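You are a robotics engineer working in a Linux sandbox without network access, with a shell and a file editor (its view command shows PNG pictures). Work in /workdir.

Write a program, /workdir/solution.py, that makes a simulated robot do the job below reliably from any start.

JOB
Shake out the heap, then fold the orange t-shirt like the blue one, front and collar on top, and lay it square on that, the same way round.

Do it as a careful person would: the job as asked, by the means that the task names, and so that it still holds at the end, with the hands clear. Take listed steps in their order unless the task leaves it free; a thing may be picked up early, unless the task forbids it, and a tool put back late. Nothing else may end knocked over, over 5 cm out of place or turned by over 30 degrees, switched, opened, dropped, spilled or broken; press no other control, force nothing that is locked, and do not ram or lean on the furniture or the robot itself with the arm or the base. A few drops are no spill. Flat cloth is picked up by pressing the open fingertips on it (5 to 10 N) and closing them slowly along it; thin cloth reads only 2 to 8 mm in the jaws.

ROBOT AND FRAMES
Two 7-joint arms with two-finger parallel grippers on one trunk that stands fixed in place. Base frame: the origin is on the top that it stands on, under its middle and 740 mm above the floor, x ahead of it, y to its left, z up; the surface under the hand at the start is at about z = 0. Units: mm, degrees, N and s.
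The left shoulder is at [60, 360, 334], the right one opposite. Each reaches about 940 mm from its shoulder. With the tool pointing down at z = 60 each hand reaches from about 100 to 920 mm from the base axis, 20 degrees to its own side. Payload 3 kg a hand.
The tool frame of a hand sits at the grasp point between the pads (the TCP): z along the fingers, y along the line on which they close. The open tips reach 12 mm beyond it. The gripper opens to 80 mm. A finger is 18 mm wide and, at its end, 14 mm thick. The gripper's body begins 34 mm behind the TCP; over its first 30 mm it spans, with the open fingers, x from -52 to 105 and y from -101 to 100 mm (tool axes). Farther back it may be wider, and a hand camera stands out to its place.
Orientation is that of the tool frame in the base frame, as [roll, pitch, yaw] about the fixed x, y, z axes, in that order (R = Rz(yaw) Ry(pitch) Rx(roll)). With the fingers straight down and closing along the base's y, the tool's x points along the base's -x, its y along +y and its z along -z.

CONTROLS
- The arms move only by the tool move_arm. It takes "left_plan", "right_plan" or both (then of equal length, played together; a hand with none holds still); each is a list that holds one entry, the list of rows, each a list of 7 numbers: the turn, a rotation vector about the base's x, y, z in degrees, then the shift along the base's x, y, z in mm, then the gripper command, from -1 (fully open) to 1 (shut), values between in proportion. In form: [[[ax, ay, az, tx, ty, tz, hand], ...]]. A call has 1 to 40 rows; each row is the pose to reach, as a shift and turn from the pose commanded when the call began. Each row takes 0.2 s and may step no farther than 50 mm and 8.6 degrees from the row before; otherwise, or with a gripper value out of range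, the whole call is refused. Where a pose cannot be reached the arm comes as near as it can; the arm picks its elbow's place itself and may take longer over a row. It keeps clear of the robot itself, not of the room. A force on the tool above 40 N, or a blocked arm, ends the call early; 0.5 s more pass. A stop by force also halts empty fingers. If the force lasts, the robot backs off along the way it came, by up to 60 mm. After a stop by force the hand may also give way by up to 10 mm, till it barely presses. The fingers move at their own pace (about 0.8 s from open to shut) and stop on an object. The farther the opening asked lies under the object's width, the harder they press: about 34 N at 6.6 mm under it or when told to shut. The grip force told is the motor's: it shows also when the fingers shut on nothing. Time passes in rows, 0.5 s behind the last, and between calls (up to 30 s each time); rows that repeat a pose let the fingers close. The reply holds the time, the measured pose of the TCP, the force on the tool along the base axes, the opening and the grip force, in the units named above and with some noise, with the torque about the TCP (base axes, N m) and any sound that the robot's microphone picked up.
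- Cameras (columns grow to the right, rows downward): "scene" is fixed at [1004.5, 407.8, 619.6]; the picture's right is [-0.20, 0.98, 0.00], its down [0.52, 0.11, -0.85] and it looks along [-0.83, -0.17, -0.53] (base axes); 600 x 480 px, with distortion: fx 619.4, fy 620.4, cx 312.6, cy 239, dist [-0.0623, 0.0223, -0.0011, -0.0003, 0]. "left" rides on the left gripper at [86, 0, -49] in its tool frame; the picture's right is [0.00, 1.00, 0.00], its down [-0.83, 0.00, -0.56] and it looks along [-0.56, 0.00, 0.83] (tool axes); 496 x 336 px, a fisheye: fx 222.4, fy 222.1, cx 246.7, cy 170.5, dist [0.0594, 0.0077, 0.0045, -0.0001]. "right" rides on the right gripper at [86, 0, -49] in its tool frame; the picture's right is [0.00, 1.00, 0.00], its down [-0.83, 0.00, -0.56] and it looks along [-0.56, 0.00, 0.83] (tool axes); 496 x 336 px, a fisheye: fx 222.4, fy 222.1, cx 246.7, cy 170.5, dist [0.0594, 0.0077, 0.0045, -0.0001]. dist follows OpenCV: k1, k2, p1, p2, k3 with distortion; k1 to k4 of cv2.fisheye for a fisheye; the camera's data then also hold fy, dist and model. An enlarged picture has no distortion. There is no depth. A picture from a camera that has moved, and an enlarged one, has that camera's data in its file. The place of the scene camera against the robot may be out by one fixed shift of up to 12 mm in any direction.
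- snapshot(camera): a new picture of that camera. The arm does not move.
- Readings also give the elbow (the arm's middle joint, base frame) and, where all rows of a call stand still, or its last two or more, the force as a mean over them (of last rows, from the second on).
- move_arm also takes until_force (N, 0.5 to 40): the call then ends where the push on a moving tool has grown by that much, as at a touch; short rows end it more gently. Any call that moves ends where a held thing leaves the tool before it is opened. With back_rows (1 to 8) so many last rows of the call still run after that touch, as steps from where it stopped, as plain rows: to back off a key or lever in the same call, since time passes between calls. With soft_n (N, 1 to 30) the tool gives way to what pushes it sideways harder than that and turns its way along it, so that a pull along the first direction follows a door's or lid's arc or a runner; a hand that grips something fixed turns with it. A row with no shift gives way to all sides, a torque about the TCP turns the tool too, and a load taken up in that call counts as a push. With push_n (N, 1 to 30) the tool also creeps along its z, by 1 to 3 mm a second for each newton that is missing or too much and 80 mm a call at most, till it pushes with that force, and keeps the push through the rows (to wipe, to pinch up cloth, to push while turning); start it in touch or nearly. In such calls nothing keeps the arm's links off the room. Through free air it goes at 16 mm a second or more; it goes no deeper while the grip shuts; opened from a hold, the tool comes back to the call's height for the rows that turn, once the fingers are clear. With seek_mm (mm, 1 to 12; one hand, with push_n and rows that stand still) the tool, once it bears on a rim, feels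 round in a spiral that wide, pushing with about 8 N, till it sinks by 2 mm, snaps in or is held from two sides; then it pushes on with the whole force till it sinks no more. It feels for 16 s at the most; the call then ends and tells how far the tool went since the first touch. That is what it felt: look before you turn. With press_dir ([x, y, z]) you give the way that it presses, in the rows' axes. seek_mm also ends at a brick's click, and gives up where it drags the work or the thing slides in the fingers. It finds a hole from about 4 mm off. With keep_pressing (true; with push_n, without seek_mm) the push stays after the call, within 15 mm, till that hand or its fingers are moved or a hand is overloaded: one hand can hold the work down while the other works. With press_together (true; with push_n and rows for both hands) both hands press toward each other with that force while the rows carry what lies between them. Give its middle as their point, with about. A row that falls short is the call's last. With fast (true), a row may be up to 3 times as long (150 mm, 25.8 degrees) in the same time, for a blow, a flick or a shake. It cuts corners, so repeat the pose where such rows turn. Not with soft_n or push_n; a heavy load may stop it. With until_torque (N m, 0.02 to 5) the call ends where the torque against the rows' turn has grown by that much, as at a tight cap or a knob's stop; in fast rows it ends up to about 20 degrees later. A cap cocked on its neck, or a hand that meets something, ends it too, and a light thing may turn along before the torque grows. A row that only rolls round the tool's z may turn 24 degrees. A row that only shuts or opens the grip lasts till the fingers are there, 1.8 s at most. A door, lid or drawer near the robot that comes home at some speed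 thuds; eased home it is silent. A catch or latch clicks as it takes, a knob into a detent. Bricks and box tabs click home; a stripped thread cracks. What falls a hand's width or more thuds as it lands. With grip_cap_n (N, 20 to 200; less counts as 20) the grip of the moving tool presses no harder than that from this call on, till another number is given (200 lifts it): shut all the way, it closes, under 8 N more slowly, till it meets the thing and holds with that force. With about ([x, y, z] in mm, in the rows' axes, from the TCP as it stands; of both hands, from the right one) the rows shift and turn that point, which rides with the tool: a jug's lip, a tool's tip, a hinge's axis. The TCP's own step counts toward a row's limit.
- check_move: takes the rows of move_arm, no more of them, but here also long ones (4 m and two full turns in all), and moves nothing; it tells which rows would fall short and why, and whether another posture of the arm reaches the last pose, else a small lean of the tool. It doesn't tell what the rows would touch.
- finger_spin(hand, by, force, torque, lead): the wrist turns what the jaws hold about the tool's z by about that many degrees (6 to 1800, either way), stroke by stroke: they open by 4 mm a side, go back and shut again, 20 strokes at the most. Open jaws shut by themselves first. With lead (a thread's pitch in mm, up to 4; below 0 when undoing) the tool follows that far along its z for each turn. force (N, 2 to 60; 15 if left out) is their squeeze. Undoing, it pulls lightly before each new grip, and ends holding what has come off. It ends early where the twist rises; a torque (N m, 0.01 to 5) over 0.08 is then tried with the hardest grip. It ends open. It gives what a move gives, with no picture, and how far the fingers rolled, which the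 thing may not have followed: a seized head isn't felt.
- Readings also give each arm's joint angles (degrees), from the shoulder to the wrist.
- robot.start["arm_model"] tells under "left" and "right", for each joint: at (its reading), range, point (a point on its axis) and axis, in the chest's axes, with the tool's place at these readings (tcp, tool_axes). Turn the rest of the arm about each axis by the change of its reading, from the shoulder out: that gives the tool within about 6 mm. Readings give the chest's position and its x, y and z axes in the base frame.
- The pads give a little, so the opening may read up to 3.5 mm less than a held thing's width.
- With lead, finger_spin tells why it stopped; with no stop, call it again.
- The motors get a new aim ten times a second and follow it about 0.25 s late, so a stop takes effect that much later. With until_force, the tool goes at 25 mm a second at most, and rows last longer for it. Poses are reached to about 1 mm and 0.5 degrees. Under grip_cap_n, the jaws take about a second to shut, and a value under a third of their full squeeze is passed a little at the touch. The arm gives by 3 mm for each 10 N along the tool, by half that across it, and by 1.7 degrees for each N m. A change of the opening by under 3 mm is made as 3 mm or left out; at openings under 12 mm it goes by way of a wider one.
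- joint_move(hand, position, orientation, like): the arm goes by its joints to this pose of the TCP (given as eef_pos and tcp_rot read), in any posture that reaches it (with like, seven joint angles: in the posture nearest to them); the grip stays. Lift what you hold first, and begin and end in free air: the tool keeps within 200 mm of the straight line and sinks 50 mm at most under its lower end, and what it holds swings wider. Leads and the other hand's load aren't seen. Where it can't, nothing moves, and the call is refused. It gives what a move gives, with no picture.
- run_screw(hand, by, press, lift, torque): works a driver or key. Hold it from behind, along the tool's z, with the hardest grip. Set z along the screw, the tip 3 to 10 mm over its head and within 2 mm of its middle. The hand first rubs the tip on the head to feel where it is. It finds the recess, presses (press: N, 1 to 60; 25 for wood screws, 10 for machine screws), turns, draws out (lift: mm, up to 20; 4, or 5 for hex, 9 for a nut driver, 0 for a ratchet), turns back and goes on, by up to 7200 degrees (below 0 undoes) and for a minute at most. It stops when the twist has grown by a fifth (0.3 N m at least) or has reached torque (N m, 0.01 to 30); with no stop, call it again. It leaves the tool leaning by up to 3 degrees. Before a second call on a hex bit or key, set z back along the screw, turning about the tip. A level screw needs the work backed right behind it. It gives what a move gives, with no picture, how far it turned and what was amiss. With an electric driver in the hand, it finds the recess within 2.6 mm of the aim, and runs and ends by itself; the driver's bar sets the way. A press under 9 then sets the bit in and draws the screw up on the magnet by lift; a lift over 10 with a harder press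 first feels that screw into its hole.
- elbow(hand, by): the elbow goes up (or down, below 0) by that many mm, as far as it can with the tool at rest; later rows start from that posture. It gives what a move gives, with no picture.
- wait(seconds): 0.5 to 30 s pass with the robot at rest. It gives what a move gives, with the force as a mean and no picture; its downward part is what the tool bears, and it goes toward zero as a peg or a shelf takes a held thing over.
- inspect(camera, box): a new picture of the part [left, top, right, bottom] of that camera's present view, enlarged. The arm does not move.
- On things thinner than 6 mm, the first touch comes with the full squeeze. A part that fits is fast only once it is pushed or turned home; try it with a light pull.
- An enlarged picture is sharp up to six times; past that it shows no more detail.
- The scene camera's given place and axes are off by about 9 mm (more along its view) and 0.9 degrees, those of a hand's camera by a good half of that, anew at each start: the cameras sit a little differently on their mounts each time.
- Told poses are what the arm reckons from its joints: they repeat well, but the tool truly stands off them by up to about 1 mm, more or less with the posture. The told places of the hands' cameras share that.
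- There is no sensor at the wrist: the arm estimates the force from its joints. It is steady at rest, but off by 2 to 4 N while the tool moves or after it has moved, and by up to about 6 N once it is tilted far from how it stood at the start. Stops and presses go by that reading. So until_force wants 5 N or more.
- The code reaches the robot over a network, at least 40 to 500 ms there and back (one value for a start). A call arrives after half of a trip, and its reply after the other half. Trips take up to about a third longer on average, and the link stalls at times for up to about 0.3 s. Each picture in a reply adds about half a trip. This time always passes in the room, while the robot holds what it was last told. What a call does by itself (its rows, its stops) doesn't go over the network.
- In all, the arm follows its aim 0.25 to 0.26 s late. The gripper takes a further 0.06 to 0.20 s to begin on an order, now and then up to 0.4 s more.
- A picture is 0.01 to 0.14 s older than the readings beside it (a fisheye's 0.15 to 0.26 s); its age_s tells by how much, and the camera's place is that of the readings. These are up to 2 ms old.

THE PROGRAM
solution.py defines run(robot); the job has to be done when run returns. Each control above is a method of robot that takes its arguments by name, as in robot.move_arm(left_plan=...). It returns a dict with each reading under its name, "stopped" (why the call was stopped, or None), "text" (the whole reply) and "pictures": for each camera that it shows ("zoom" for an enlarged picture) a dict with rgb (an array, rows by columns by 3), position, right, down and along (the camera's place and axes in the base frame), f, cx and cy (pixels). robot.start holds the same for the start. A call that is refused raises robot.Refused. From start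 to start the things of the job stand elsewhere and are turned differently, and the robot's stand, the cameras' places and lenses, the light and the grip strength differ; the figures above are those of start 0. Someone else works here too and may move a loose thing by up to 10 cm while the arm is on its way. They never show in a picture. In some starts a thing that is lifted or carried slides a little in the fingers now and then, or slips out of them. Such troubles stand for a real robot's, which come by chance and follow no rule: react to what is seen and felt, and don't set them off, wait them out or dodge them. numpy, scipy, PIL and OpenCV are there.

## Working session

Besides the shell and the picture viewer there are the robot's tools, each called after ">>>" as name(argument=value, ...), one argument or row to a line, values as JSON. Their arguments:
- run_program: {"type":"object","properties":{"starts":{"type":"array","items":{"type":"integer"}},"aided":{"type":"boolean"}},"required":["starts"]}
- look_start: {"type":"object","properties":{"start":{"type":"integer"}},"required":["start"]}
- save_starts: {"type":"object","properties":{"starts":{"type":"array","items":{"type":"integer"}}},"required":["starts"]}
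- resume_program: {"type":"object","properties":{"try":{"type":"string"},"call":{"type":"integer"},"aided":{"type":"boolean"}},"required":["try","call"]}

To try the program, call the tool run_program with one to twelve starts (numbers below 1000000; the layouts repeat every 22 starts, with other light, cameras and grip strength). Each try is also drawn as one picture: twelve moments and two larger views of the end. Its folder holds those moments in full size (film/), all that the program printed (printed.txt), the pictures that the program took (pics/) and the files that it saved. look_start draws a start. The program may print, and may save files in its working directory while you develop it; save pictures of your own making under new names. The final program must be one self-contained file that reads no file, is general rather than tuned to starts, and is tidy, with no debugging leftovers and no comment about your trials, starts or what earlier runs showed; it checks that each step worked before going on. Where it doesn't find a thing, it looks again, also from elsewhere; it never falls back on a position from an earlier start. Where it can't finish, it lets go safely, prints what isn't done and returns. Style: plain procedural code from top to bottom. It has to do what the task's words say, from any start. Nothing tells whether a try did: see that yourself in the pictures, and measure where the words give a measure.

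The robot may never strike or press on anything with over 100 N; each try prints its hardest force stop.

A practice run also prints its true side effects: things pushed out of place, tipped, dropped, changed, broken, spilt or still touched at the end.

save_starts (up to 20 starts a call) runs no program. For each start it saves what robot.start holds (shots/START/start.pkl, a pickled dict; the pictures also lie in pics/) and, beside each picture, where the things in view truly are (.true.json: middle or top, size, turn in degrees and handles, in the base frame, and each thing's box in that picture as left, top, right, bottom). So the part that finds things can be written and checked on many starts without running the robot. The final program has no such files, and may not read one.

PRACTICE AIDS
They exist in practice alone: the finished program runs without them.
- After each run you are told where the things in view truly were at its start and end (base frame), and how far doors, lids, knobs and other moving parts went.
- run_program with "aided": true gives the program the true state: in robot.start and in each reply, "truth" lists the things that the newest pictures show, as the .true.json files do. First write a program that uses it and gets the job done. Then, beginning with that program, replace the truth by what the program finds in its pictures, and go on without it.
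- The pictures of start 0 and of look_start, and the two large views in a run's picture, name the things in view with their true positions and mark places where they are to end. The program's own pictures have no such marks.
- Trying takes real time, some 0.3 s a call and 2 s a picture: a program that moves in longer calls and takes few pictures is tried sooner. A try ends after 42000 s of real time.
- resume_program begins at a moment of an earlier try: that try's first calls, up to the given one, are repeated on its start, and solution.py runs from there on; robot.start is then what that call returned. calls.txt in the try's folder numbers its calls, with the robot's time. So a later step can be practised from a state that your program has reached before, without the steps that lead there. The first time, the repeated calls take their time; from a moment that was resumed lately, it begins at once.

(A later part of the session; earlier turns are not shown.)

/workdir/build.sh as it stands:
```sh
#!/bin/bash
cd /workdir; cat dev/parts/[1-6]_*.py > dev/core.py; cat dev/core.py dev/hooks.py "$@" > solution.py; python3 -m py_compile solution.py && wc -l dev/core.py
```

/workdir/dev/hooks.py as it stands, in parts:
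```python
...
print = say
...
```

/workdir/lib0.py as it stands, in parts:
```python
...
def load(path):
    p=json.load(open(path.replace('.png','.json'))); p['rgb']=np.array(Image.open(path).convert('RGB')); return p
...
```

View /tmp/m.png

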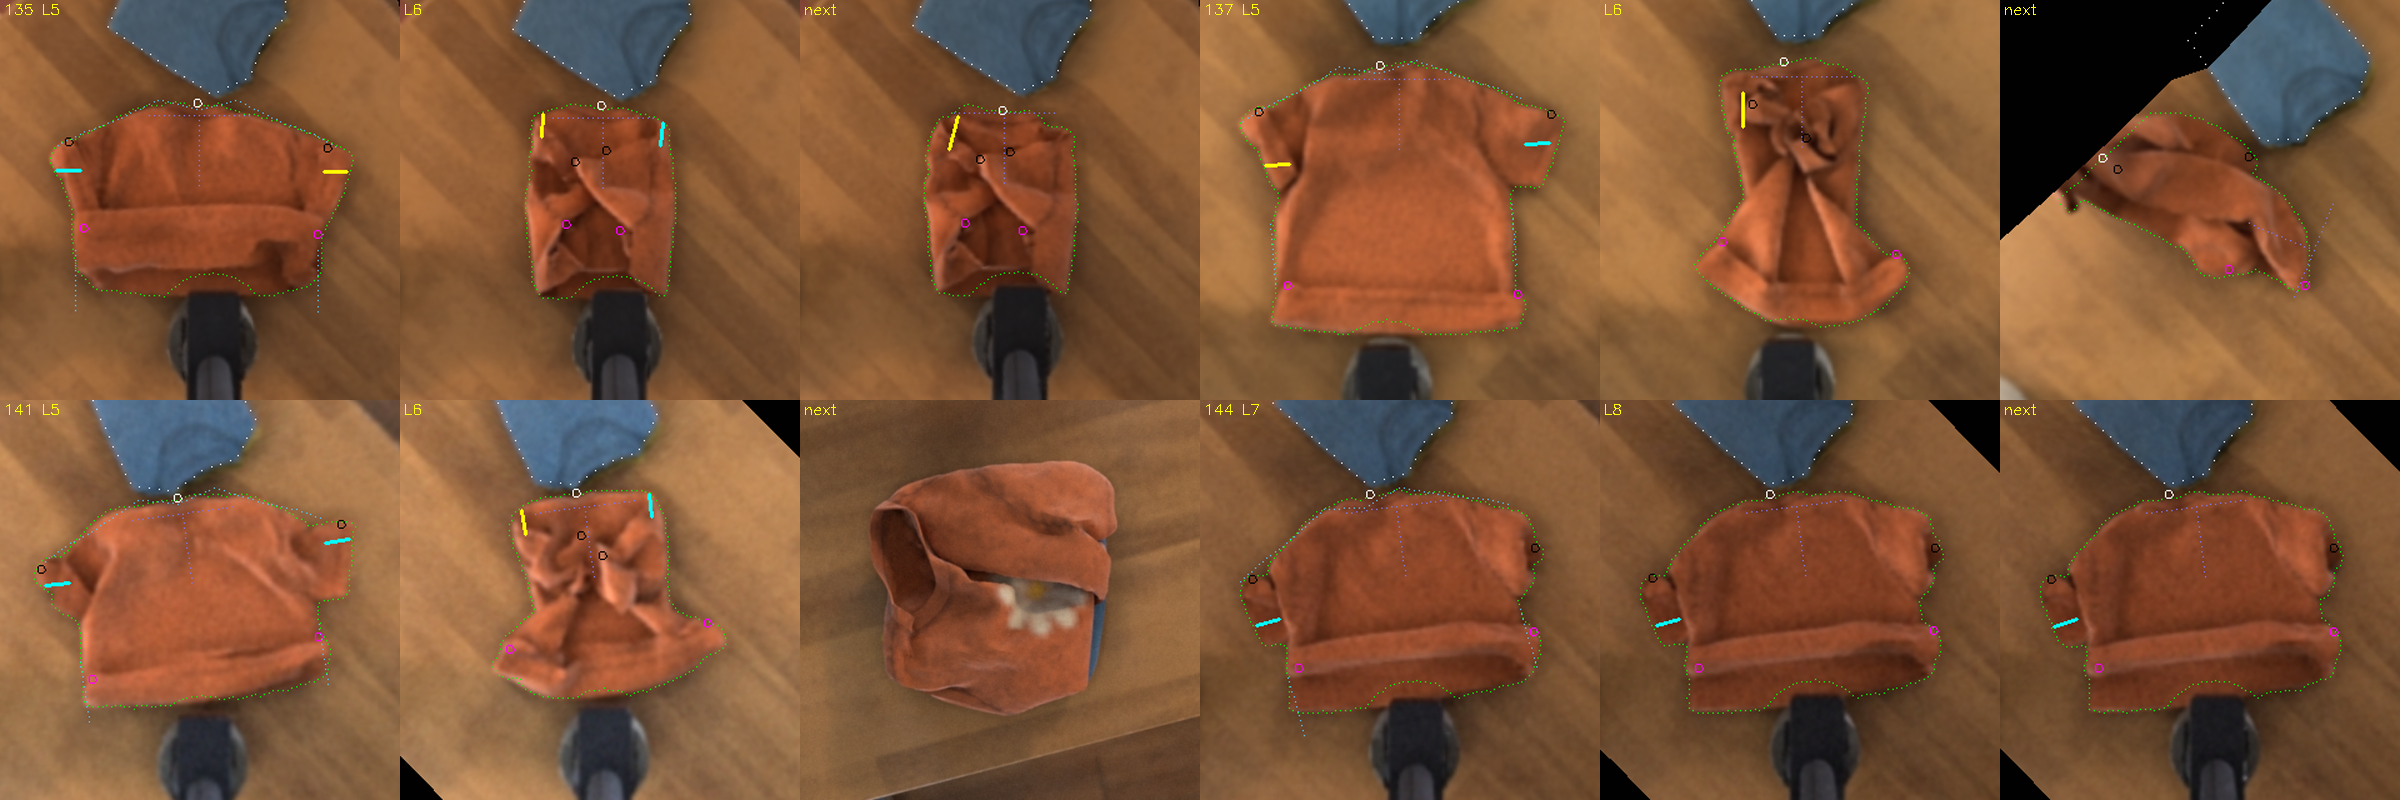

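```bash
cd /workdir && cat dev/t9.py; python3 dev/t9.py 2>&1 | tail -50; cat dev/t7.py; cat dev/t8.py; cat lib0.py; cat dev/dry.py
```

```text
# top_of on all logged hem looks, against the truth
import pickle,sys,numpy as np,glob,re
G={}; exec(open('/workdir/dev/core.py').read(),G); globals().update(G)
for d in sorted(glob.glob('/workdir/runs/0[23]*_*')):
    if int(d.split('/')[-1][:3])<29: continue
    try: txt=open(d+'/log.txt').read()
    except: continue
    for m in re.finditer(r'^L(\d+) .*step=hem .*\n   fit.*\n   top (.*)',txt,re.M):
        S=pickle.load(open(f'{d}/s_{int(m[1]):02d}.pkl','rb')); scene.clear(); scene.update(S['scene'])
        T=[t for t in S['truth'] or [] if 'orange' in t['name'] and 'own_corners' in t]
        if not T: continue
        P=flat(np.array(T[0]['own_corners']+[T[0]['neck'],T[0]['centre']])); lay=S['last']
        sh=find_shirt(from_above(S['pic'],height(GRID)+4)); fr,ok=top_of(sh,lay)
        q=local(lay,P); r=local(fr,P)
        print(d.split('/')[-1][:12].ljust(12),'neck in lay',np.round(q[4]),'centre',np.round(q[5]),'sleeves',np.round(q[2:4]),'| fit',np.round(local(lay,fr[0])),round(np.angle(fr[1]/lay[1],deg=True)),ok,'neck',np.round(r[4]),'c',np.round(r[5]),'pile',round(off_pile(P[4])))
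029_start274 neck in lay (-5+9j) centre (-182+5j) sleeves [-71.+163.j -63.-146.j] | fit (-1+5j) 0 True neck (-4+4j) c (-181+0j) pile 203
029_start44  neck in lay (2-2j) centre (-171-9j) sleeves [-59.+141.j -66.-181.j] | fit (-0-6j) -1 True neck (2+4j) c (-171-7j) pile 71
029_start45  neck in lay (-3-23j) centre (-174-9j) sleeves [-87.-210.j -65.+203.j] | fit (6-22j) -4 False neck (-10-1j) c (-181-1j) pile 310
029_start45  neck in lay (7-14j) centre (-167-4j) sleeves [-37.+142.j -66.-163.j] | fit (5-26j) -8 True neck (-0+12j) c (-174-1j) pile 317
029_start46  neck in lay (-18+29j) centre (-191+13j) sleeves [-78.+158.j -80.-186.j] | fit (-11+23j) 3 True neck (-7+6j) c (-180-2j) pile 467
029_start46  neck in lay (-12+2j) centre (-188+1j) sleeves [-67.+154.j -93.-177.j] | fit (-6+2j) 0 True neck (-6-0j) c (-182-0j) pile 450
029_start47  neck in lay (17+10j) centre (-114+5j) sleeves [-39.+203.j -33.-148.j] | fit (26+7j) 2 True neck (-9+3j) c (-140+3j) pile 13
029_start49  neck in lay (8+16j) centre (-167+17j) sleeves [-85.+228.j -77.-201.j] | fit (13+8j) -3 True neck (-5+8j) c (-180+0j) pile 105
029_start50  neck in lay (11+19j) centre (-159+10j) sleeves [-48.+132.j -54.-189.j] | fit (9+9j) -1 True neck (2+10j) c (-168-2j) pile 36
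029_start50  neck in lay (7+40j) centre (-170+24j) sleeves [-107.+180.j  -68.-184.j] | fit (8+18j) -2 True neck (-1+22j) c (-178+1j) pile 114
029_start53  neck in lay (-175+205j) centre (-156+38j) sleeves [ -21.+103.j -196.+140.j] | fit (-34-3j) 3 False neck (-129+216j) c (-119+48j) pile 213
029_start58  neck in lay (-5-36j) centre (-153-16j) sleeves [-45.-148.j -65.+182.j] | fit (12-26j) -2 False neck (-16-11j) c (-165+3j) pile 63
029_start63  neck in lay (-24+57j) centre (-183+24j) sleeves [-128.+251.j  -66.-173.j] | fit (-11+52j) 9 True neck (-12+7j) c (-174-1j) pile 148
032_start296 neck in lay (-14+4j) centre (-178+2j) sleeves [-58.+160.j -88.-119.j] | fit (1+1j) 0 True neck (-15+3j) c (-179+0j) pile 201
032_start296 neck in lay (-41+49j) centre (-210+17j) sleeves [-158.+160.j  -89.-178.j] | fit (-33+51j) 8 False neck (-8-1j) c (-180-10j) pile 168
032_start66  neck in lay (-29+73j) centre (-193+38j) sleeves [-107.+203.j  -66.-155.j] | fit (-21+73j) 10 True neck (-8+1j) c (-175-3j) pile 94
032_start67  neck in lay (-4+9j) centre (-175+5j) sleeves [-90.+224.j -56.-124.j] | fit (6+8j) 1 True neck (-10+1j) c (-180+1j) pile 438
032_start68  neck in lay (-211-65j) centre (-250+34j) sleeves [-320.+115.j -333.-139.j] | fit (-178-135j) -16 False neck (-51+59j) c (-116+143j) pile 283
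032_start69  neck in lay (-7-11j) centre (-115-1j) sleeves [-64.-206.j -40.+146.j] | fit (25+0j) 0 False neck (-32-11j) c (-140-1j) pile 24
032_start69  neck in lay (11+9j) centre (-116+4j) sleeves [-12.+145.j -58.-177.j] | fit (17-33j) -12 True neck (-14+40j) c (-138+9j) pile 10
032_start71  neck in lay (14-28j) centre (-150-16j) sleeves [-68.-203.j -47.+155.j] | fit (21-23j) -2 False neck (-6-5j) c (-171+2j) pile 19
032_start72  neck in lay -5j centre (-165-6j) sleeves [-59.+168.j -68.-205.j] | fit (10-11j) -2 True neck (-10+6j) c (-175+1j) pile 17
032_start73  neck in lay (24+35j) centre (-127+24j) sleeves [-49.+197.j -63.-167.j] | fit (19+67j) 10 False neck (-1-32j) c (-151-17j) pile 23
032_start73  neck in lay (-2+2j) centre (-131+4j) sleeves [-36.+154.j -75.-195.j] | fit (18+16j) 2 True neck (-20-13j) c (-149-7j) pile 20
032_start80  neck in lay (10+13j) centre (-142-2j) sleeves [-31.+163.j -24.-169.j] | fit (8+11j) 4 True neck (2+2j) c (-151-3j) pile 12
032_start85  neck in lay 16j centre (-169+6j) sleeves [-58.+178.j -66.-200.j] | fit (6+20j) 3 True neck (-6-4j) c (-175-5j) pile 22
034_start100 neck in lay (16+12j) centre (-132+9j) sleeves [-37.+157.j -41.-119.j] | fit (18+1j) -3 True neck (-3+12j) c (-151+2j) pile 9
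034_start102 neck in lay (23+9j) centre (-134+8j) sleeves [-27.+208.j -27.-134.j] | fit (30-11j) -5 True neck (-8+20j) c (-165+5j) pile 2
034_start107 neck in lay (6+15j) centre (-155+8j) sleeves [-38.+142.j -61.-122.j] | fit (11+13j) 1 True neck (-5+2j) c (-166-2j) pile 16
034_start318 neck in lay (-9+7j) centre (-184+3j) sleeves [-78.+195.j -82.-199.j] | fit (-3+0j) 0 True neck (-6+7j) c (-181+2j) pile 190
034_start318 neck in lay (-23-17j) centre (-200-10j) sleeves [ -91.+189.j -105.-210.j] | fit (-24-24j) -5 True neck (1+7j) c (-176+0j) pile 229
034_start88  neck in lay (14+21j) centre (-161+3j) sleeves [-53.+148.j -64.-201.j] | fit (18+13j) 3 True neck (-3+8j) c (-179-2j) pile 27
034_start89  neck in lay (-12-3j) centre (-186-7j) sleeves [-89.+204.j -90.-216.j] | fit (-7-6j) 0 True neck (-5+2j) c (-178-2j) pile 424
034_start90  neck in lay (-5-3j) centre (-181-2j) sleeves [-83.+208.j -84.-201.j] | fit (1-6j) -1 True neck (-6+3j) c (-182+0j) pile 457
034_start91  neck in lay (2+2j) centre (-106+4j) sleeves [ -6.+182.j -40.-195.j] | fit (38-42j) -13 True neck (-45+35j) c (-150+14j) pile 13
034_start92  neck in lay (6+16j) centre (-171+5j) sleeves [-89.+211.j -57.-201.j] | fit (6+19j) 4 True neck (-1-3j) c (-178-1j) pile 232
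034_start93  neck in lay (19+17j) centre (-149+12j) sleeves [-29.+169.j -59.-196.j] | fit (26+8j) -2 True neck (-7+9j) c (-175-1j) pile 19
034_start95  neck in lay (18+12j) centre (-127+3j) sleeves [-31.+168.j -33.-143.j] | fit (20-2j) 0 True neck (-2+14j) c (-147+4j) pile 12
034_start97  neck in lay (-1+3j) centre (-128+2j) sleeves [-15.+152.j -56.-210.j] | fit (29-15j) -6 True neck (-32+15j) c (-158+1j) pile 19
035_start132 neck in lay (16+11j) centre (-154+0j) sleeves [-83.+216.j -29.-140.j] | fit (22+4j) 2 True neck (-6+7j) c (-176+2j) pile 20
035_start133 neck in lay (-8+2j) centre (-185-3j) sleeves [-86.+208.j -95.-213.j] | fit (-5+4j) 2 True neck (-3-2j) c (-180-1j) pile 416
035_start135 neck in lay (14+1j) centre (-115+0j) sleeves [-32.+156.j -39.-154.j] | fit (19+2j) 0 True neck (-5-1j) c (-134-3j) pile 18
035_start136 neck in lay (-5-3j) centre (-182+0j) sleeves [-58.+156.j -77.-172.j] | fit -4j -1 True neck (-5+1j) c (-182-0j) pile 96
035_start137 neck in lay (16+22j) centre (-150+7j) sleeves [-39.+168.j -42.-183.j] | fit (19+25j) 5 True neck (-4-3j) c (-170-4j) pile 33
035_start139 neck in lay (10+8j) centre (-119+6j) sleeves [-22.+166.j -28.-122.j] | fit (27+10j) 0 True neck (-18-2j) c (-147-4j) pile 28
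035_start141 neck in lay (19+3j) centre (-122-3j) sleeves [-45.+177.j -37.-187.j] | fit (25+5j) 1 True neck (-6-1j) c (-147-4j) pile 10
035_start144 neck in lay (18+30j) centre (-127+12j) sleeves [-63.+183.j -71.-158.j] | fit (16+40j) 9 True neck (1-10j) c (-146-6j) pile 13
035_start146 neck in lay (-3+63j) centre (-163+27j) sleeves [-129.+218.j  -58.-164.j] | fit 51j 7 True neck (-2+13j) c (-165-4j) pile 82
035_start151 neck in lay (21+0j) centre (-149+3j) sleeves [-25.+138.j -41.-144.j] | fit (24-16j) -4 True neck (-4+15j) c (-174+5j) pile 29
035_start340 neck in lay (-4-10j) centre (-180-1j) sleeves [ -57.+168.j -120.-183.j] | fit (3-12j) -3 True neck (-7+2j) c (-183+2j) pile 251
# hem-lay candidates per layout
import pickle,sys,numpy as np
G={}; exec(open('/workdir/dev/core.py').read(),G); globals().update(G)
SC=pickle.load(open('/workdir/dev/scenes.pkl','rb'))
now.update({h:PARK[h].copy() for h in HANDS})
for L in map(int,sys.argv[1:]):
    scene.update({k:v for k,v in SC[L].items()})
    frame, laid, c0 = toward_trunk(HEM_DROP - 6)
    c1=crowding(frame, [5, 16 + 76j, -50 + 175j, -100 + 205j, -170 + 185j, -250 + 145j]); c2= pair_cost(frame, -40 + 72j)
    c3= sum(np.minimum(*(awkward(h, place(frame, -102 + s)) for h in HANDS)) for s in (160j, -160j))
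    cost=c0+c1+c2+c3
    print(L,'pile',np.round(scene['pile'][0]),round(np.angle(scene['pile'][1],deg=True)))
    def way(k):
        away, far = frame[1][k, None], laid[k, None]
        back = np.array([-20, -20, 5, 0, 0, 0]) + far * np.array([0, 0, 0, 0.5, 1, 1])
        z = np.minimum(HEM_DROP - back + [95, 50, 0, 0, 0, 0], [np.inf] * 5 + [45])
        return holding(HANDS, frame[0][k, None] - away * back, z, pair_angle(away*1j), HEM_SPAN+0*back)
    ks=np.argsort(cost)[:1600]; sp=room(way(ks),PARK).min(-1); n=0
    for i,k in enumerate(ks):
        if i<2 or (sp[i]>6 and n<4):
            n+=sp[i]>6; print('  ',i,np.round(frame[0][k]),round(np.angle(frame[1][k],deg=True)),'laid',laid[k],'cost',round(cost[k]),'=',round(c0[k]),round(c1[k]),round(c2[k]),round(c3[k]),'spare',round(sp[i]))
import pickle,sys,numpy as np,cv2
sys.path.insert(0,'/workdir')
from lib0 import grid
G={}; exec(open('/workdir/dev/core.py').read(),G); globals().update(G)
SC=pickle.load(open('/workdir/dev/scenes.pkl','rb'))
ims=[]
for L in map(int,sys.argv[1:]):
    scene.update(SC[L])
    im=np.zeros(GRID.shape+(3,),'u1'); im[outside(scene['table'],GRID)<0]=(130,90,55); im[off_pile(GRID)<0]=(50,80,160)
    both=(awkward('left',GRID)<1)&(awkward('right',GRID)<1); im[both]+=np.array([0,40,0],'u1')
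    for s in SHOULDER.values(): im[abs(GRID-s)<105]=200
    im[abs(GRID)<55]=200
    im[abs(GRID-place(scene['pile'],70))<12]=255
    im[abs(GRID-SC[L]['heap'])<30]=(255,120,0)
    im[(GRID.real%100==0)&(GRID.imag%100==0)]=255
    ims.append(cv2.putText(np.ascontiguousarray(im[::-1,::-1]),str(L),(5,25),0,.8,(255,255,0),2))
grid([cv2.resize(i,None,fx=.6,fy=.6,interpolation=cv2.INTER_AREA) for i in ims],4)
import numpy as np, cv2, pickle, json
def project(p,P):
    P=np.asarray(P,float); d=P-np.asarray(p['position'])
    x=d@np.asarray(p['right']);y=d@np.asarray(p['down']);z=d@np.asarray(p['along'])
    m=p.get('model'); k=p.get('dist')
    if m=='fisheye':
        r=np.hypot(x,y)+1e-9; t=np.arctan2(r,z); td=t*(1+k[0]*t**2+k[1]*t**4+k[2]*t**6+k[3]*t**8)
        u=x/r*td; v=y/r*td; ok=t<1.25
    else:
        zz=np.maximum(z,1e-3);u=x/zz;v=y/zz; r2=u*u+v*v; ok=(z>1)&(r2<1.5)
        if k is not None:
            s=1+k[0]*r2+k[1]*r2**2+k[4]*r2**3
            u,v=u*s+2*k[2]*u*v+k[3]*(r2+2*u*u), v*s+k[2]*(r2+2*v*v)+2*k[3]*u*v
    return p['cx']+p['f']*u, p['cy']+p.get('fy',p['f'])*v, ok
def topview(p,x0,x1,y0,y1,res=2,z=0):
    # rows: x from x1 down to x0; columns: y from y1 to y0
    X,Y=np.meshgrid(np.arange(x1,x0,-res),np.arange(y1,y0,-res),indexing='ij')
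    u,v,ok=project(p,np.stack([X,Y,np.full_like(X,z)],-1))
    u=np.where(ok,u,-10);v=np.where(ok,v,-10)
    return cv2.remap(np.ascontiguousarray(p['rgb']),u.astype('f4'),v.astype('f4'),cv2.INTER_LINEAR)
from PIL import Image
def load(path):
    p=json.load(open(path.replace('.png','.json'))); p['rgb']=np.array(Image.open(path).convert('RGB')); return p
def grid(ims,n,path='/tmp/m.png'):
    h=max(i.shape[0] for i in ims);w=max(i.shape[1] for i in ims)
    W=np.zeros((h*((len(ims)+n-1)//n),w*n,3),np.uint8)
    for k,i in enumerate(ims): W[k//n*h:k//n*h+i.shape[0],k%n*w:k%n*w+i.shape[1]]=i if i.ndim==3 else i[...,None]
    Image.fromarray(W).save(path)
# dry run of solution.py (an experiment) with a robot that only follows; reports IK trouble
import sys,os,pickle,json,numpy as np,shutil
from scipy.spatial.transform import Rotation as Rot
sys.path.insert(0,'/workdir/dev'); import kin
class Refused(Exception): pass
class Dry:
    Refused=Refused
    def __init__(s,i,say):
        s.start=pickle.load(open(f'/workdir/shots/{i}/start.pkl','rb')); s.say=say
        s.r=dict(s.start); s.r['pictures']={}; s.q={h:s.start[h+'_joint angles'] for h in ('left','right')}; s.n=0
    def gaps(s,Q,n,bad=''):
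        g=gp=999
        for i in range(n):
            sp=[kin.spheres(h,Q[h][i] if h in Q else s.q[h]) for h in ('left','right')]
            if kin.gap(*sp)<g:
                D=np.linalg.norm(sp[0][:,None,:3]-sp[1][None,:,:3],axis=2)-sp[0][:,None,3]-sp[1][None,:,3]; a,b=np.unravel_index(D.argmin(),D.shape)
                info=f"row {i}/{n} {list(Q)} L{a}{sp[0][a,:3].round()} R{b}{sp[1][b,:3].round()} q3 {[int((Q[h][i] if h in Q else s.q[h])[2]) for h in ('left','right')]}"
            g=min(g,kin.gap(*sp)); gp=min(gp,kin.gap(sp[0],kin.POLE),kin.gap(sp[1],kin.POLE))
        if bad or g<5 or gp<10: s.say(f'!! call {s.n} gap {g:.0f} pole {gp:.0f}',bad,info)
    def move_arm(s,left_plan=None,right_plan=None,fast=False,**kw):
        n=None; Q={}; s.n+=1; bad=''
        assert not(fast and 'push_n' in kw)
        for h,p in (('left',left_plan),('right',right_plan)):
            if p is None: continue
            json.dumps([p,fast,kw])
            a=np.array(p[0]); assert 1<=len(a)<=40 and a.shape[1]==7 and n in (None,len(a)); n=len(a)
            assert np.abs(a[:,6]).max()<=1,a[:,6]
            b=np.vstack([np.zeros(7),a]); k=3 if fast else 1
            assert np.linalg.norm(np.diff(b[:,3:6],axis=0),axis=1).max()<=50*k,'step'
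            R=Rot.from_rotvec(b[:,:3],degrees=True)
            assert np.degrees((R[1:]*R[:-1].inv()).magnitude()).max()<=8.6*k,'turn'
            Q[h]=[]; R0=Rot.from_euler('xyz',s.r[h+'_tcp_rot'],degrees=True)
            for i in range(n):
                s.q[h],e,ea,mg=kin.ik(h,np.array(s.r[h+'_eef_pos'])+a[i,3:6],(R[i+1]*R0).as_matrix(),s.q[h],9); Q[h].append(s.q[h])
                if e>3 or ea>2: bad=f' REACH {h} row {i} {np.round(np.array(s.r[h+"_eef_pos"])+a[i,3:6])} e={e:.0f} {ea:.0f} q={np.round(s.q[h])}'
            s.r[h+'_eef_pos']=[round(float(v),1) for v in np.array(s.r[h+'_eef_pos'])+a[-1,3:6]]
            s.r[h+'_tcp_rot']=list((R[-1]*R0).as_euler('xyz',degrees=True))
            s.r[h+'_opening']=max(4,40*(1-a[-1,6])); s.r[h+'_joint angles']=list(s.q[h])
        s.gaps(Q,n,bad)
        s.r['time']=round(s.r['time']+.2*n+.7,1); s.r['stopped']=None
        return dict(s.r)
    def joint_move(s,hand,position,orientation,like):
        json.dumps([position,orientation,like]); s.n+=1
        q,e,ea,mg=kin.ik(hand,np.array(position),Rot.from_euler('xyz',orientation,degrees=True).as_matrix(),like,30)
        s.gaps({hand:np.linspace(s.q[hand],q,10)},10,f' JM REACH {hand} {np.round(position)} {e:.0f} {ea:.0f} {np.round(q)}' if e>3 or ea>2 else '')
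        s.q[hand]=q; s.r[hand+'_eef_pos']=[round(v,1) for v in position]; s.r[hand+'_tcp_rot']=orientation; s.r[hand+'_joint angles']=list(q)
        s.r['time']=round(s.r['time']+2.4,1); s.r['stopped']=None
        return dict(s.r)
    def wait(s,seconds): s.r['time']+=seconds+.3; return dict(s.r)
    def snapshot(s,camera): return {'pictures':{camera:s.start['pictures'][camera]}}
    def inspect(s,camera,box): return {'pictures':{'zoom':s.start['pictures'][camera]}}
if __name__=='__main__':
    d='/tmp/mock/dry'; shutil.rmtree(d,ignore_errors=True); os.makedirs(d); os.chdir(d); os.environ['MOCKDIR']=d
    G={}; exec(compile(open('/workdir/solution.py').read(),'solution.py','exec'),G)
    G['run'](Dry(int(sys.argv[1]) if len(sys.argv)>1 else 10,G['say']))
    for l in open('log.txt'):
        if not l.startswith(('down','pinched')): print(l.rstrip()[:150])
```

```bash
cd /workdir && ./build.sh; python3 dev/t8.py 0 1 2 3 4 5 6 7 8 9 10 11 12 13 14 15 16 17 18 19; grep -h "robot's body\|REFUSED" runs/03*/log.txt | cut -c1-260 | sort | uniq -c | sort -rn | head -30
```

```text
1192 dev/core.py
      1    TEXT arm can: row 2 (row 2: the arm would meet the robot's body; short by 61.0 mm and 0.0 degrees) right joints allow a turn about the tool's z of: [80.0, -310.0] chest position: [0.2, 0.1, 333.9] chest axes: [[1.0, 0.0, 0.0], [0.0, 1.0, 0.0], [0.0, 0.0, 1.
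      1    TEXT arm can: row 2 (row 2: the arm would meet the robot's body; short by 58.0 mm and 0.0 degrees) right joints allow a turn about the tool's z of: [80.0, -310.0] chest position: [0.2, 0.1, 333.9] chest axes: [[1.0, 0.0, 0.0], [0.0, 1.0, 0.0], [0.0, 0.0, 1.
      1    TEXT arm can: row 2 (row 2: the arm would meet the robot's body; short by 58.0 mm and 0.0 degrees) right joints allow a turn about the tool's z of: [80.0, -170.0] chest position: [0.2, 0.1, 333.9] chest axes: [[1.0, 0.0, 0.0], [0.0, 1.0, 0.0], [0.0, 0.0, 1.
      1    TEXT arm can: row 2 (row 2: the arm would meet the robot's body; short by 57.0 mm and 0.0 degrees) right joints allow a turn about the tool's z of: [80.0, -310.0] chest position: [0.2, 0.1, 333.9] chest axes: [[1.0, 0.0, 0.0], [0.0, 1.0, 0.0], [0.0, 0.0, 1.
      1    REFUSED joint_move it found no way there; nothing moved [379.8721098804345, -8.309163355682376, 148.4]
      1    REFUSED joint_move it found no way there; nothing moved [309.3884772781386, -285.4672704867947, 148.4]
      1    REFUSED joint_move it found no way there; nothing moved [300.27084407315874, -167.86923448377587, 148.4]
      1    REFUSED joint_move it found no way there; nothing moved [246.14577839669423, -244.23608487402214, 148.4]
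      1    REFUSED inspect -24 is not a number from 0 to 600 Traceback (most recent call last):
  File "/workdir/dev/t8.py", line 8, in <module>
    scene.update(SC[L])
                 ~~^^^
KeyError: 4
```

View /tmp/m.png

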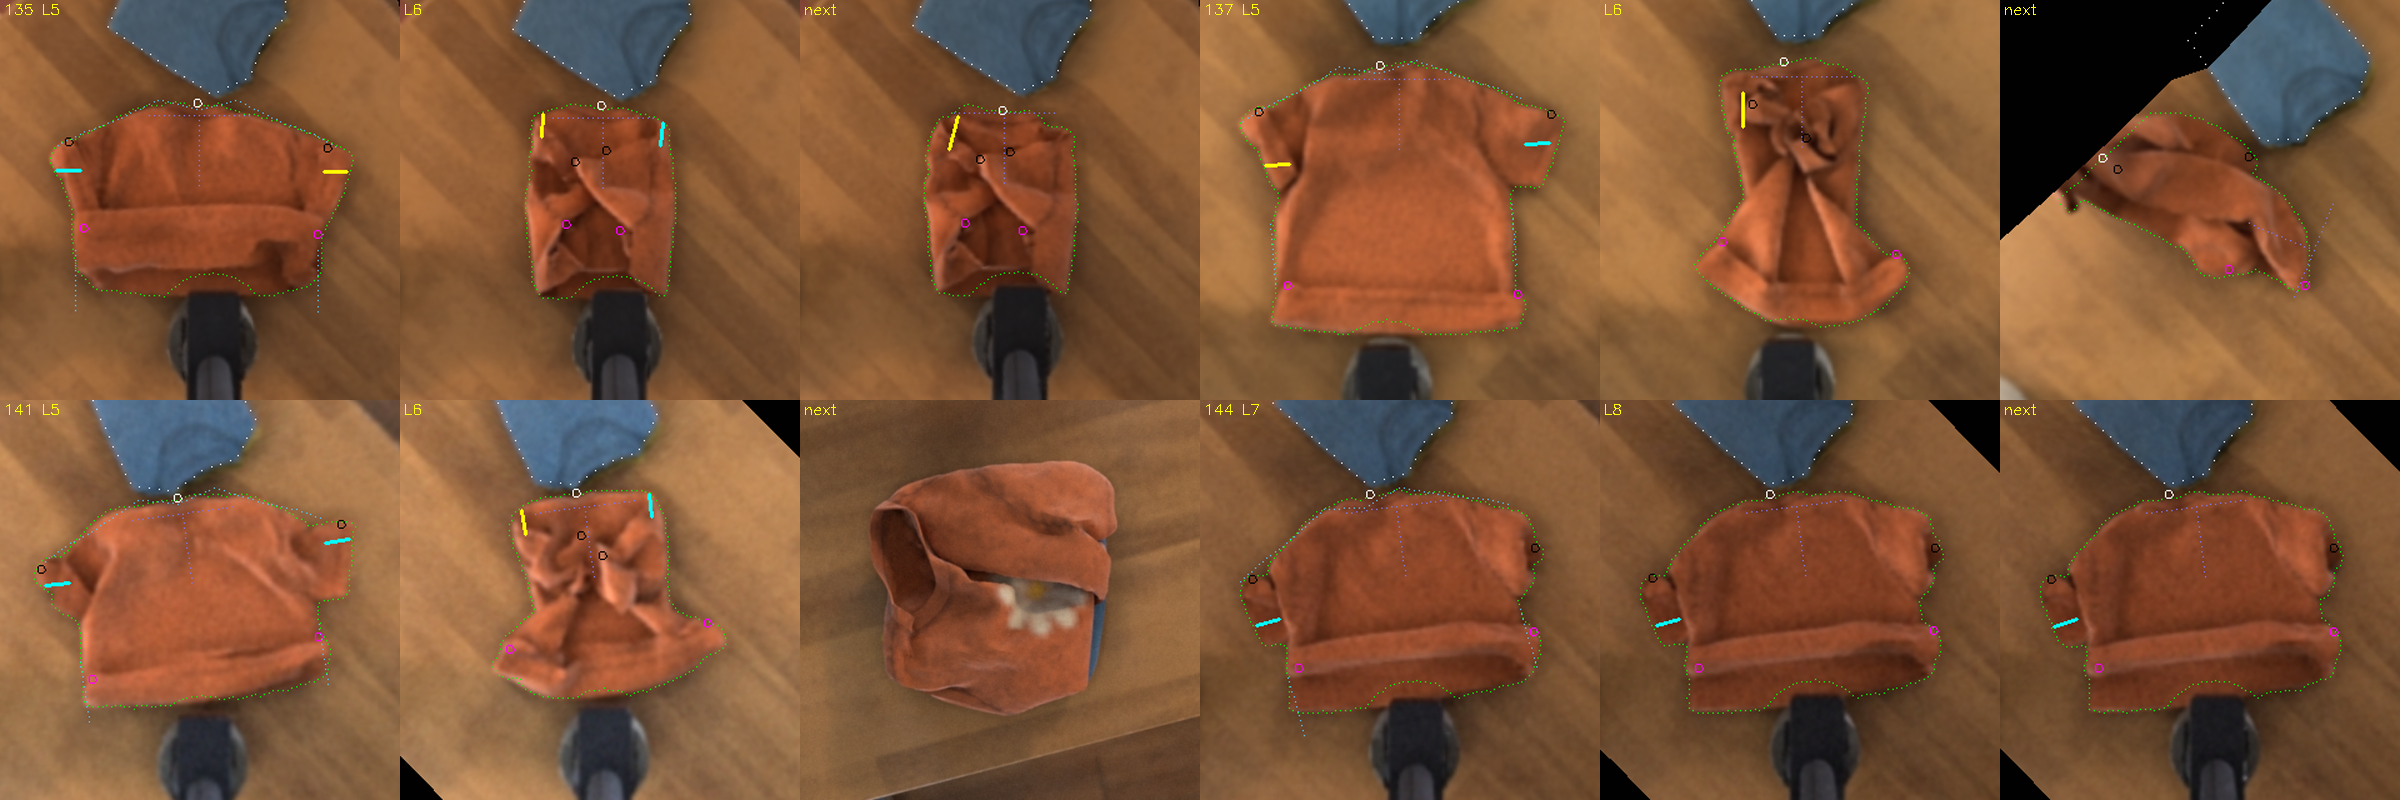

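```bash
cd /workdir && cat dev/cal.py | head -30; python3 - <<'E'
import pickle,glob,numpy as np
SC=pickle.load(open('dev/scenes.pkl','rb')); print(SC.keys(), SC[0].keys())
S=pickle.load(open('runs/035_start136/s_01.pkl','rb'))['scene']; print(S.keys())
SC[4]={**{k:S[k] for k in SC[0] if k in S},'heap':S['shirt']}
pickle.dump(SC,open('dev/scenes.pkl','wb'))
for L in SC: print(L,np.round(SC[L]['pile'][0]),round(np.angle(SC[L]['pile'][1],deg=True)),np.round(SC[L]['heap']))
E
python3 dev/t8.py 0 1 2 3 4 5 6 7 9 10 12 14 19; grep -B12 -A3 "robot's body" runs/035_start144/log.txt | cut -c1-200 | head -40; ls shots
```

```text
import sys; sys.path.insert(0,'/workdir')
from lib0 import load, grid
import glob, time, json
import numpy as np, cv2
from scipy.spatial.transform import Rotation as Rot
from scipy.optimize import least_squares

def rays(p, uv):
    K = np.array([[p["f"], 0, p["cx"]], [0, p["fy"], p["cy"]], [0, 0, 1]])
    n = cv2.fisheye.undistortPoints(np.array(uv, float).reshape(-1, 1, 2), K, np.array(p["dist"][:4], float)).reshape(-1, 2)
    d = np.c_[n, np.ones(len(n))]
    return d / np.linalg.norm(d, axis=1)[:, None]

def axes(p): return np.array([p["right"], p["down"], p["along"]], float).T

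def calibrate(pics):
    sift = cv2.SIFT_create(1500, contrastThreshold=0.012)
    feats = []
    for h, p in pics:
        grey = np.log(p["rgb"].astype("f4").mean(2) + 8)
        grey = np.clip(128 + 110 * (grey - cv2.GaussianBlur(grey, (0, 0), 20)), 0, 255).astype("u1")
        v, u = np.indices(grey.shape)
        keep = (v < p["cy"] + 58) & (np.hypot(u - p["cx"], v - p["cy"]) < p["f"] * 1.0)
        k, d = sift.detectAndCompute(grey, keep.astype("u1"))
        feats.append((rays(p, np.array([q.pt for q in k]) - 0.25), d))
    pairs = []
    for i in range(len(pics)):
        for j in range(i):
            (a, da), (b, db) = feats[i], feats[j]
            m = np.array([(x.queryIdx, x.trainIdx) for x, y in cv2.BFMatcher().knnMatch(da, db, k=2) if x.distance < 0.75 * y.distance]).reshape(-1, 2).astype(int)
dict_keys([0, 1, 2, 3, 5, 6, 7, 9, 10, 12, 14, 19]) dict_keys(['camera_error', 'pile_top', 'pile', 'table', 'wood', 'heap'])
dict_keys(['shirt', 'lay', 'hitches', 'camera_error', 'pile_top', 'pile', 'table', 'wood'])
0 (534-1j) -134 (396+242j)
1 (186-559j) 148 (386-391j)
2 (313-495j) 133 (549-360j)
3 (393+16j) -119 (190+154j)
5 (513-10j) -142 (336+194j)
6 (512-5j) -124 (365+218j)
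7 (431+0j) -137 (333+250j)
9 (420+41j) -153 (316+280j)
10 (581+296j) -96 (363+431j)
12 (415+56j) -127 (283+289j)
14 (488-22j) -135 (320+174j)
19 (525-6j) -131 (342+120j)
4 (626+109j) -140 (442+284j)
   elbow off left 131 [285.0, 175.0, 405.0, -82.0, 19.0, -4.0, 0.0] [69.8, -41.9, -27.5, 139.9, -5.6, 95.0, -31.1]
   laid tips (289,-10)@7 t=116 c=50 l[123, 99, 140, -82, 17, -7] op 3.6 r[157, -159, 140, 98, 28, 10] op 3.8
L5 t=128 c=55 real=1799 step=tips mid (195,-35) area 65 print 1831 whole False held ['right']
   fit 70 0.81 (299,-19)@7
L6 t=139 c=60 real=1837 step=tips mid (193,-30) area 63 print 0 whole True held []
   fit 70 0.87 (297,-20)@6
   pinch t=159 c=67 l[235, 101, 16, -85, 0, 0] op 2.9 r[260, -159, 15, 95, 0, 2] op 2.2 [z17.3 F3 2.9] [z16.1 F1 2.2]
   laid hem (279,22)@7 t=168 c=70 l[93, 127, 176, -82, 27, -13] op 2.9 r[127, -127, 176, 98, 22, 9] op 2.2
L7 t=183 c=76 real=2105 step=hem mid (167,19) area 72 print 0 whole True held []
   fit 87 0.80 (289,64)@16
   top (16,40)@9 True [[166, 172, 168], [160, 188, 192]]
   widths [[166, 172, 168], [160, 188, 192]] [[[-212, -154, 9], [-175, 129, 11], [-57, 153, 6], [-116, -183, 6], [1, -10, 3], [-146, -6, 10]]]
   TEXT arm can: row 2 (row 2: the arm would meet the robot's body; short by 57.0 mm and 0.0 degrees) right joints allow a turn about the tool's z of: [80.0, -310.0] chest position: [0.2, 0.1, 333.9] 
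step broken off: a hand fell short
   recover t=195 c=79 l[380, 640, 340, -50, 0, 0] op 33.8 r[140, 176, 113, 16, 0, 0] op 28.1 []
L8 t=207 c=85 real=2286 step=sleeveX mid (167,19) area 72 print 0 whole True held []
   widths [[169, 170, 168], [160, 185, 190]] [[[-212, -154, 9], [-175, 129, 11], [-57, 153, 6], [-116, -183, 6], [1, -10, 3], [-146, -6, 10]]]
   TEXT arm can: row 2 (row 2: the arm would meet the robot's body; short by 58.0 mm and 0.0 degrees) right joints allow a turn about the tool's z of: [80.0, -170.0] chest position: [0.2, 0.1, 333.9] 
step broken off: a hand fell short
   recover t=220 c=88 l[380, 640, 340, -50, 0, 0] op 33.8 r[140, 177, 114, 16, 0, 0] op 28.1 []
L9 t=232 c=94 real=2464 step=sleeveX mid (168,19) area 72 print 0 whole True held []
   widths [[169, 170, 168], [160, 185, 190]] [[[-212, -154, 9], [-175, 129, 11], [-57, 153, 6], [-116, -183, 6], [1, -10, 3], [-146, -6, 10]]]
   TEXT arm can: row 2 (row 2: the arm would meet the robot's body; short by 61.0 mm and 0.0 degrees) right joints allow a turn about the tool's z of: [80.0, -310.0] chest position: [0.2, 0.1, 333.9] 
step broken off: a hand fell short
   recover t=245 c=97 l[379, 640, 340, -50, 0, 0] op 33.8 r[139, 180, 116, 16, 0, 0] op 28.1 []
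L10 t=258 c=103 real=2628 step=sleeveX mid (168,19) area 72 print 0 whole True held []
   widths [[169, 172, 168], [163, 185, 192]] [[[-212, -154, 9], [-175, 129, 11], [-57, 153, 6], [-116, -183, 6], [1, -10, 3], [-146, -6, 10]]]
   TEXT arm can: row 2 (row 2: the arm would meet the robot's body; short by 58.0 mm and 0.0 degrees) right joints allow a turn about the tool's z of: [80.0, -310.0] chest position: [0.2, 0.1, 333.9] 
step broken off: a hand fell short
   recover t=270 c=106 l[380, 640, 340, -50, 0, 0] op 33.8 r[140, 176, 113, 16, 0, 0] op 28.1 []
L11 t=283 c=112 real=2763 step=sleeveX mid (168,19) area 72 print 0 whole True held []
0
1
10
11
12
13
14
15
16
17
18
19
2
3
4
5
6
7
8
9
```

View /tmp/m.png

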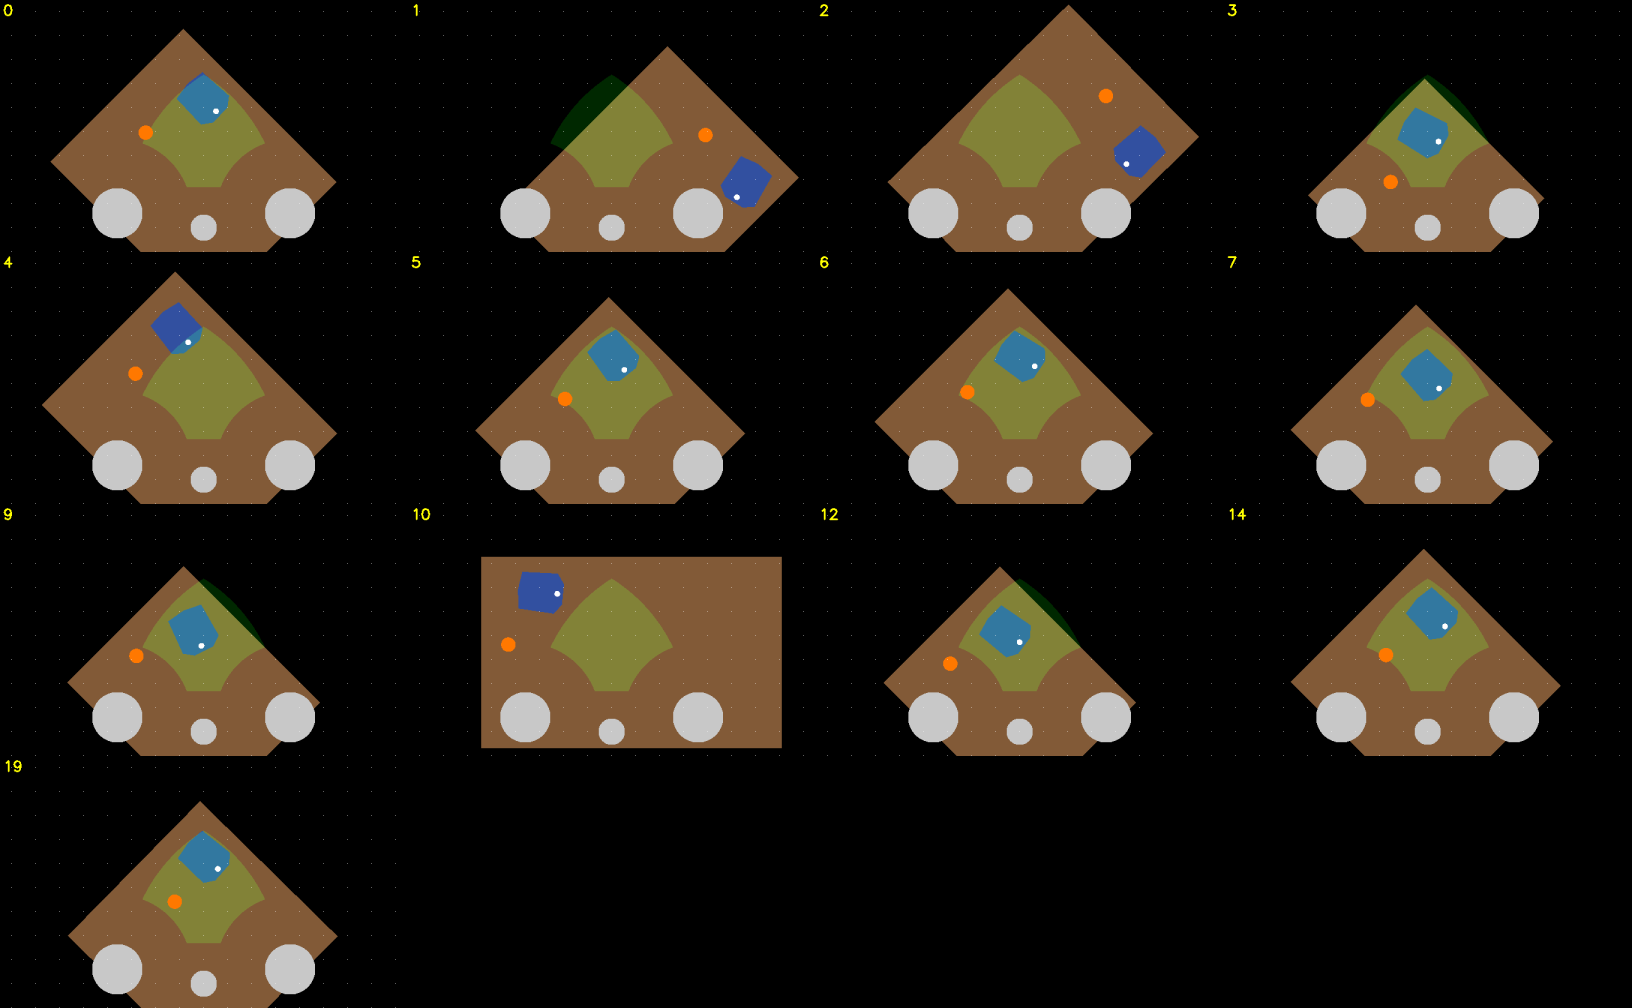

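```bash
cd /workdir && python3 - <<'E'
import pickle,glob
for f in ['runs/035_start135/s_06.pkl','runs/035_start133/s_08.pkl']:
    S=pickle.load(open(f,'rb')); print(S['truth'])
E
grep -A12 "step=hem" runs/035_start135/log.txt | cut -c1-220; cat brief.sh; cat sheet2.py; cat xs.py
```

```text
[{'name': 'orange t-shirt', 'centre': [146.0, 18.0, 17.0], 'corners': [[257.0, 96.0, 18.0], [54.0, 87.0, 35.0], [53.0, -56.0, 26.0], [252.0, -55.0, 14.0]], 'top_z': 72.0, 'own_corners': [[124.0, -6.0, 35.0], [132.0, 59.0, 40.0], [220.0, 11.0, 13.0], [207.0, 48.0, 31.0]], 'lies_open': 0.31, 'neck': [275.0, 17.0, 2.0]}]
[{'name': 'orange t-shirt', 'centre': [167.0, -558.0, 63.0], 'corners': [[185.0, -656.0, 53.0], [260.0, -565.0, 66.0], [161.0, -439.0, 54.0], [60.0, -540.0, 44.0]], 'top_z': 101.0, 'own_corners': [[61.0, -531.0, 50.0], [108.0, -575.0, 42.0], [135.0, -520.0, 62.0], [156.0, -618.0, 45.0]], 'lies_open': 0.21, 'neck': [120.0, -481.0, 76.0]}, {'name': 'folded blue t-shirt', 'centre': [181.0, -566.0, 30.0], 'size': [180.0, 199.0, 20.0], 'yaw': 58.0, 'tilt': 0, 'foot_top_z': [20.0, 41.0]}]
L5 t=151 c=68 real=1769 step=hem mid (159,15) area 65 print 0 whole True held []
   fit 87 0.81 (279,17)@-0
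   top (19,2)@-0 True [[172, 172, 157], [179, 182, 172]]
   widths [[172, 172, 157], [179, 182, 172]] [[[-161, -145, 13], [-155, 135, 7], [-51, 154, 18], [-57, -156, 17], [-5, -1, 2], [-134, -3, 9]]]
   pinch t=166 c=73 r[193, 157, 16, 180, 0, 0] op 3.4 [z16.9 F5 3.4]
   release t=167 c=74 r[191, 17, 30, 180, 0, 0] op 3.4
   pinch t=184 c=80 l[192, -135, 16, 0, 0, 0] op 4.1 [z16.9 F4 4.1]
   release t=186 c=81 l[191, 17, 30, 0, 0, 0] op 4.1
L6 t=190 c=85 real=2030 step=sleeve mid (162,20) area 36 print 0 whole True held []
   widths [[84, 87, 92], [84, 87, 89]] [[[-155, -24, 35], [-147, 41, 40], [-59, -6, 13], [-72, 31, 31], [-4, 0, 2], [-133, 0, 17]]]
   pile room [60.0, 60.0, 58.0, 41.0, 34.0, 42.0, 66.0, 45.0, 39.0] [47.0, 45.0, 46.0, 46.0, 46.0, 47.0, 47.0, 45.0, 39.0]
   pinch t=209 c=92 l[236, 89, 16, -94, 0, 0] op 3.4 r[226, -54, 16, 86, 0, 0] op 3.7 [z16.7 F6 3.4] [z17.4 F3 3.7]
step broken off: no room for the move
#!/bin/bash
cd /workdir; date
for d in runs/$1_*; do s=${d##*start}; echo "== $s (L$((s%22))): $(grep -o 'step=[a-zX]*' $d/log.txt | cut -c6- | tr '\n' ' ') $(grep ^end $d/log.txt)"; grep -E 'broken|Error|Not done|lies folded|letting|  folded|widths' $d/log.txt | cut -c1-150 | uniq -c | sed 's/^ *1 //' | head -${2:-8}; done
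# sheet2.py <try> <starts,comma> [steps,comma] [size]: looks with a pinch drawn or of the given steps, cropped
from lib0 import *
import glob,sys,re
T=sys.argv[1]; S=int(sys.argv[4]) if len(sys.argv)>4 else 200; ims=[]; n=1600//S
for s in sys.argv[2].split(','):
    d=f'runs/{T}_start{s}'; txt=open(d+'/log.txt').read(); r=[]
    for m in re.finditer(r'^L(\d+) .*step=(\w+).*\n((?:   .*\n)*)',txt,re.M):
        if 'pinch' not in m[3] or (len(sys.argv)>3 and sys.argv[3] and m[2] not in sys.argv[3].split(',')): continue
        i=np.array(Image.open(f'{d}/v_{int(m[1]):02d}.png').convert('RGB'))[45:-45,45:-45]
        f=re.findall(r'fit \d+ ([\d.]+)',m[3])
        r.append(cv2.putText(cv2.resize(i,(S,S),interpolation=cv2.INTER_AREA),('' if r else s+' ')+f'L{m[1]} {m[2]} '+' '.join(x[1:] for x in f),(3,14),0,.42,(255,255,0),1))
    ims+=r+[np.zeros((S,S,3),'u1')]*(-len(r)%n)
grid(ims,n)
from lib0 import *
import glob,sys
fs=sorted(glob.glob(f'runs/{sys.argv[1]}*/x_*.png')); n=int(sys.argv[2]) if len(sys.argv)>2 else 1
ims=[cv2.putText(np.array(Image.open(f).convert('RGB')),f.split('/')[1].split('start')[1]+' '+f.split('/')[-1][2:-4],(3,14),0,.5,(255,255,0),1) for f in fs]
W=max(i.shape[1] for i in ims)*n; rows=[[]]
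for i in ims:
    if sum(j.shape[1] for j in rows[-1])+i.shape[1]>W: rows.append([])
    rows[-1].append(i)
grid([np.hstack(r) for r in rows],1)
im=Image.open('/tmp/m.png'); k=min(1,1500/max(im.size)); im.resize((int(im.size[0]*k),int(im.size[1]*k)),Image.LANCZOS).save('/tmp/m.png')
```

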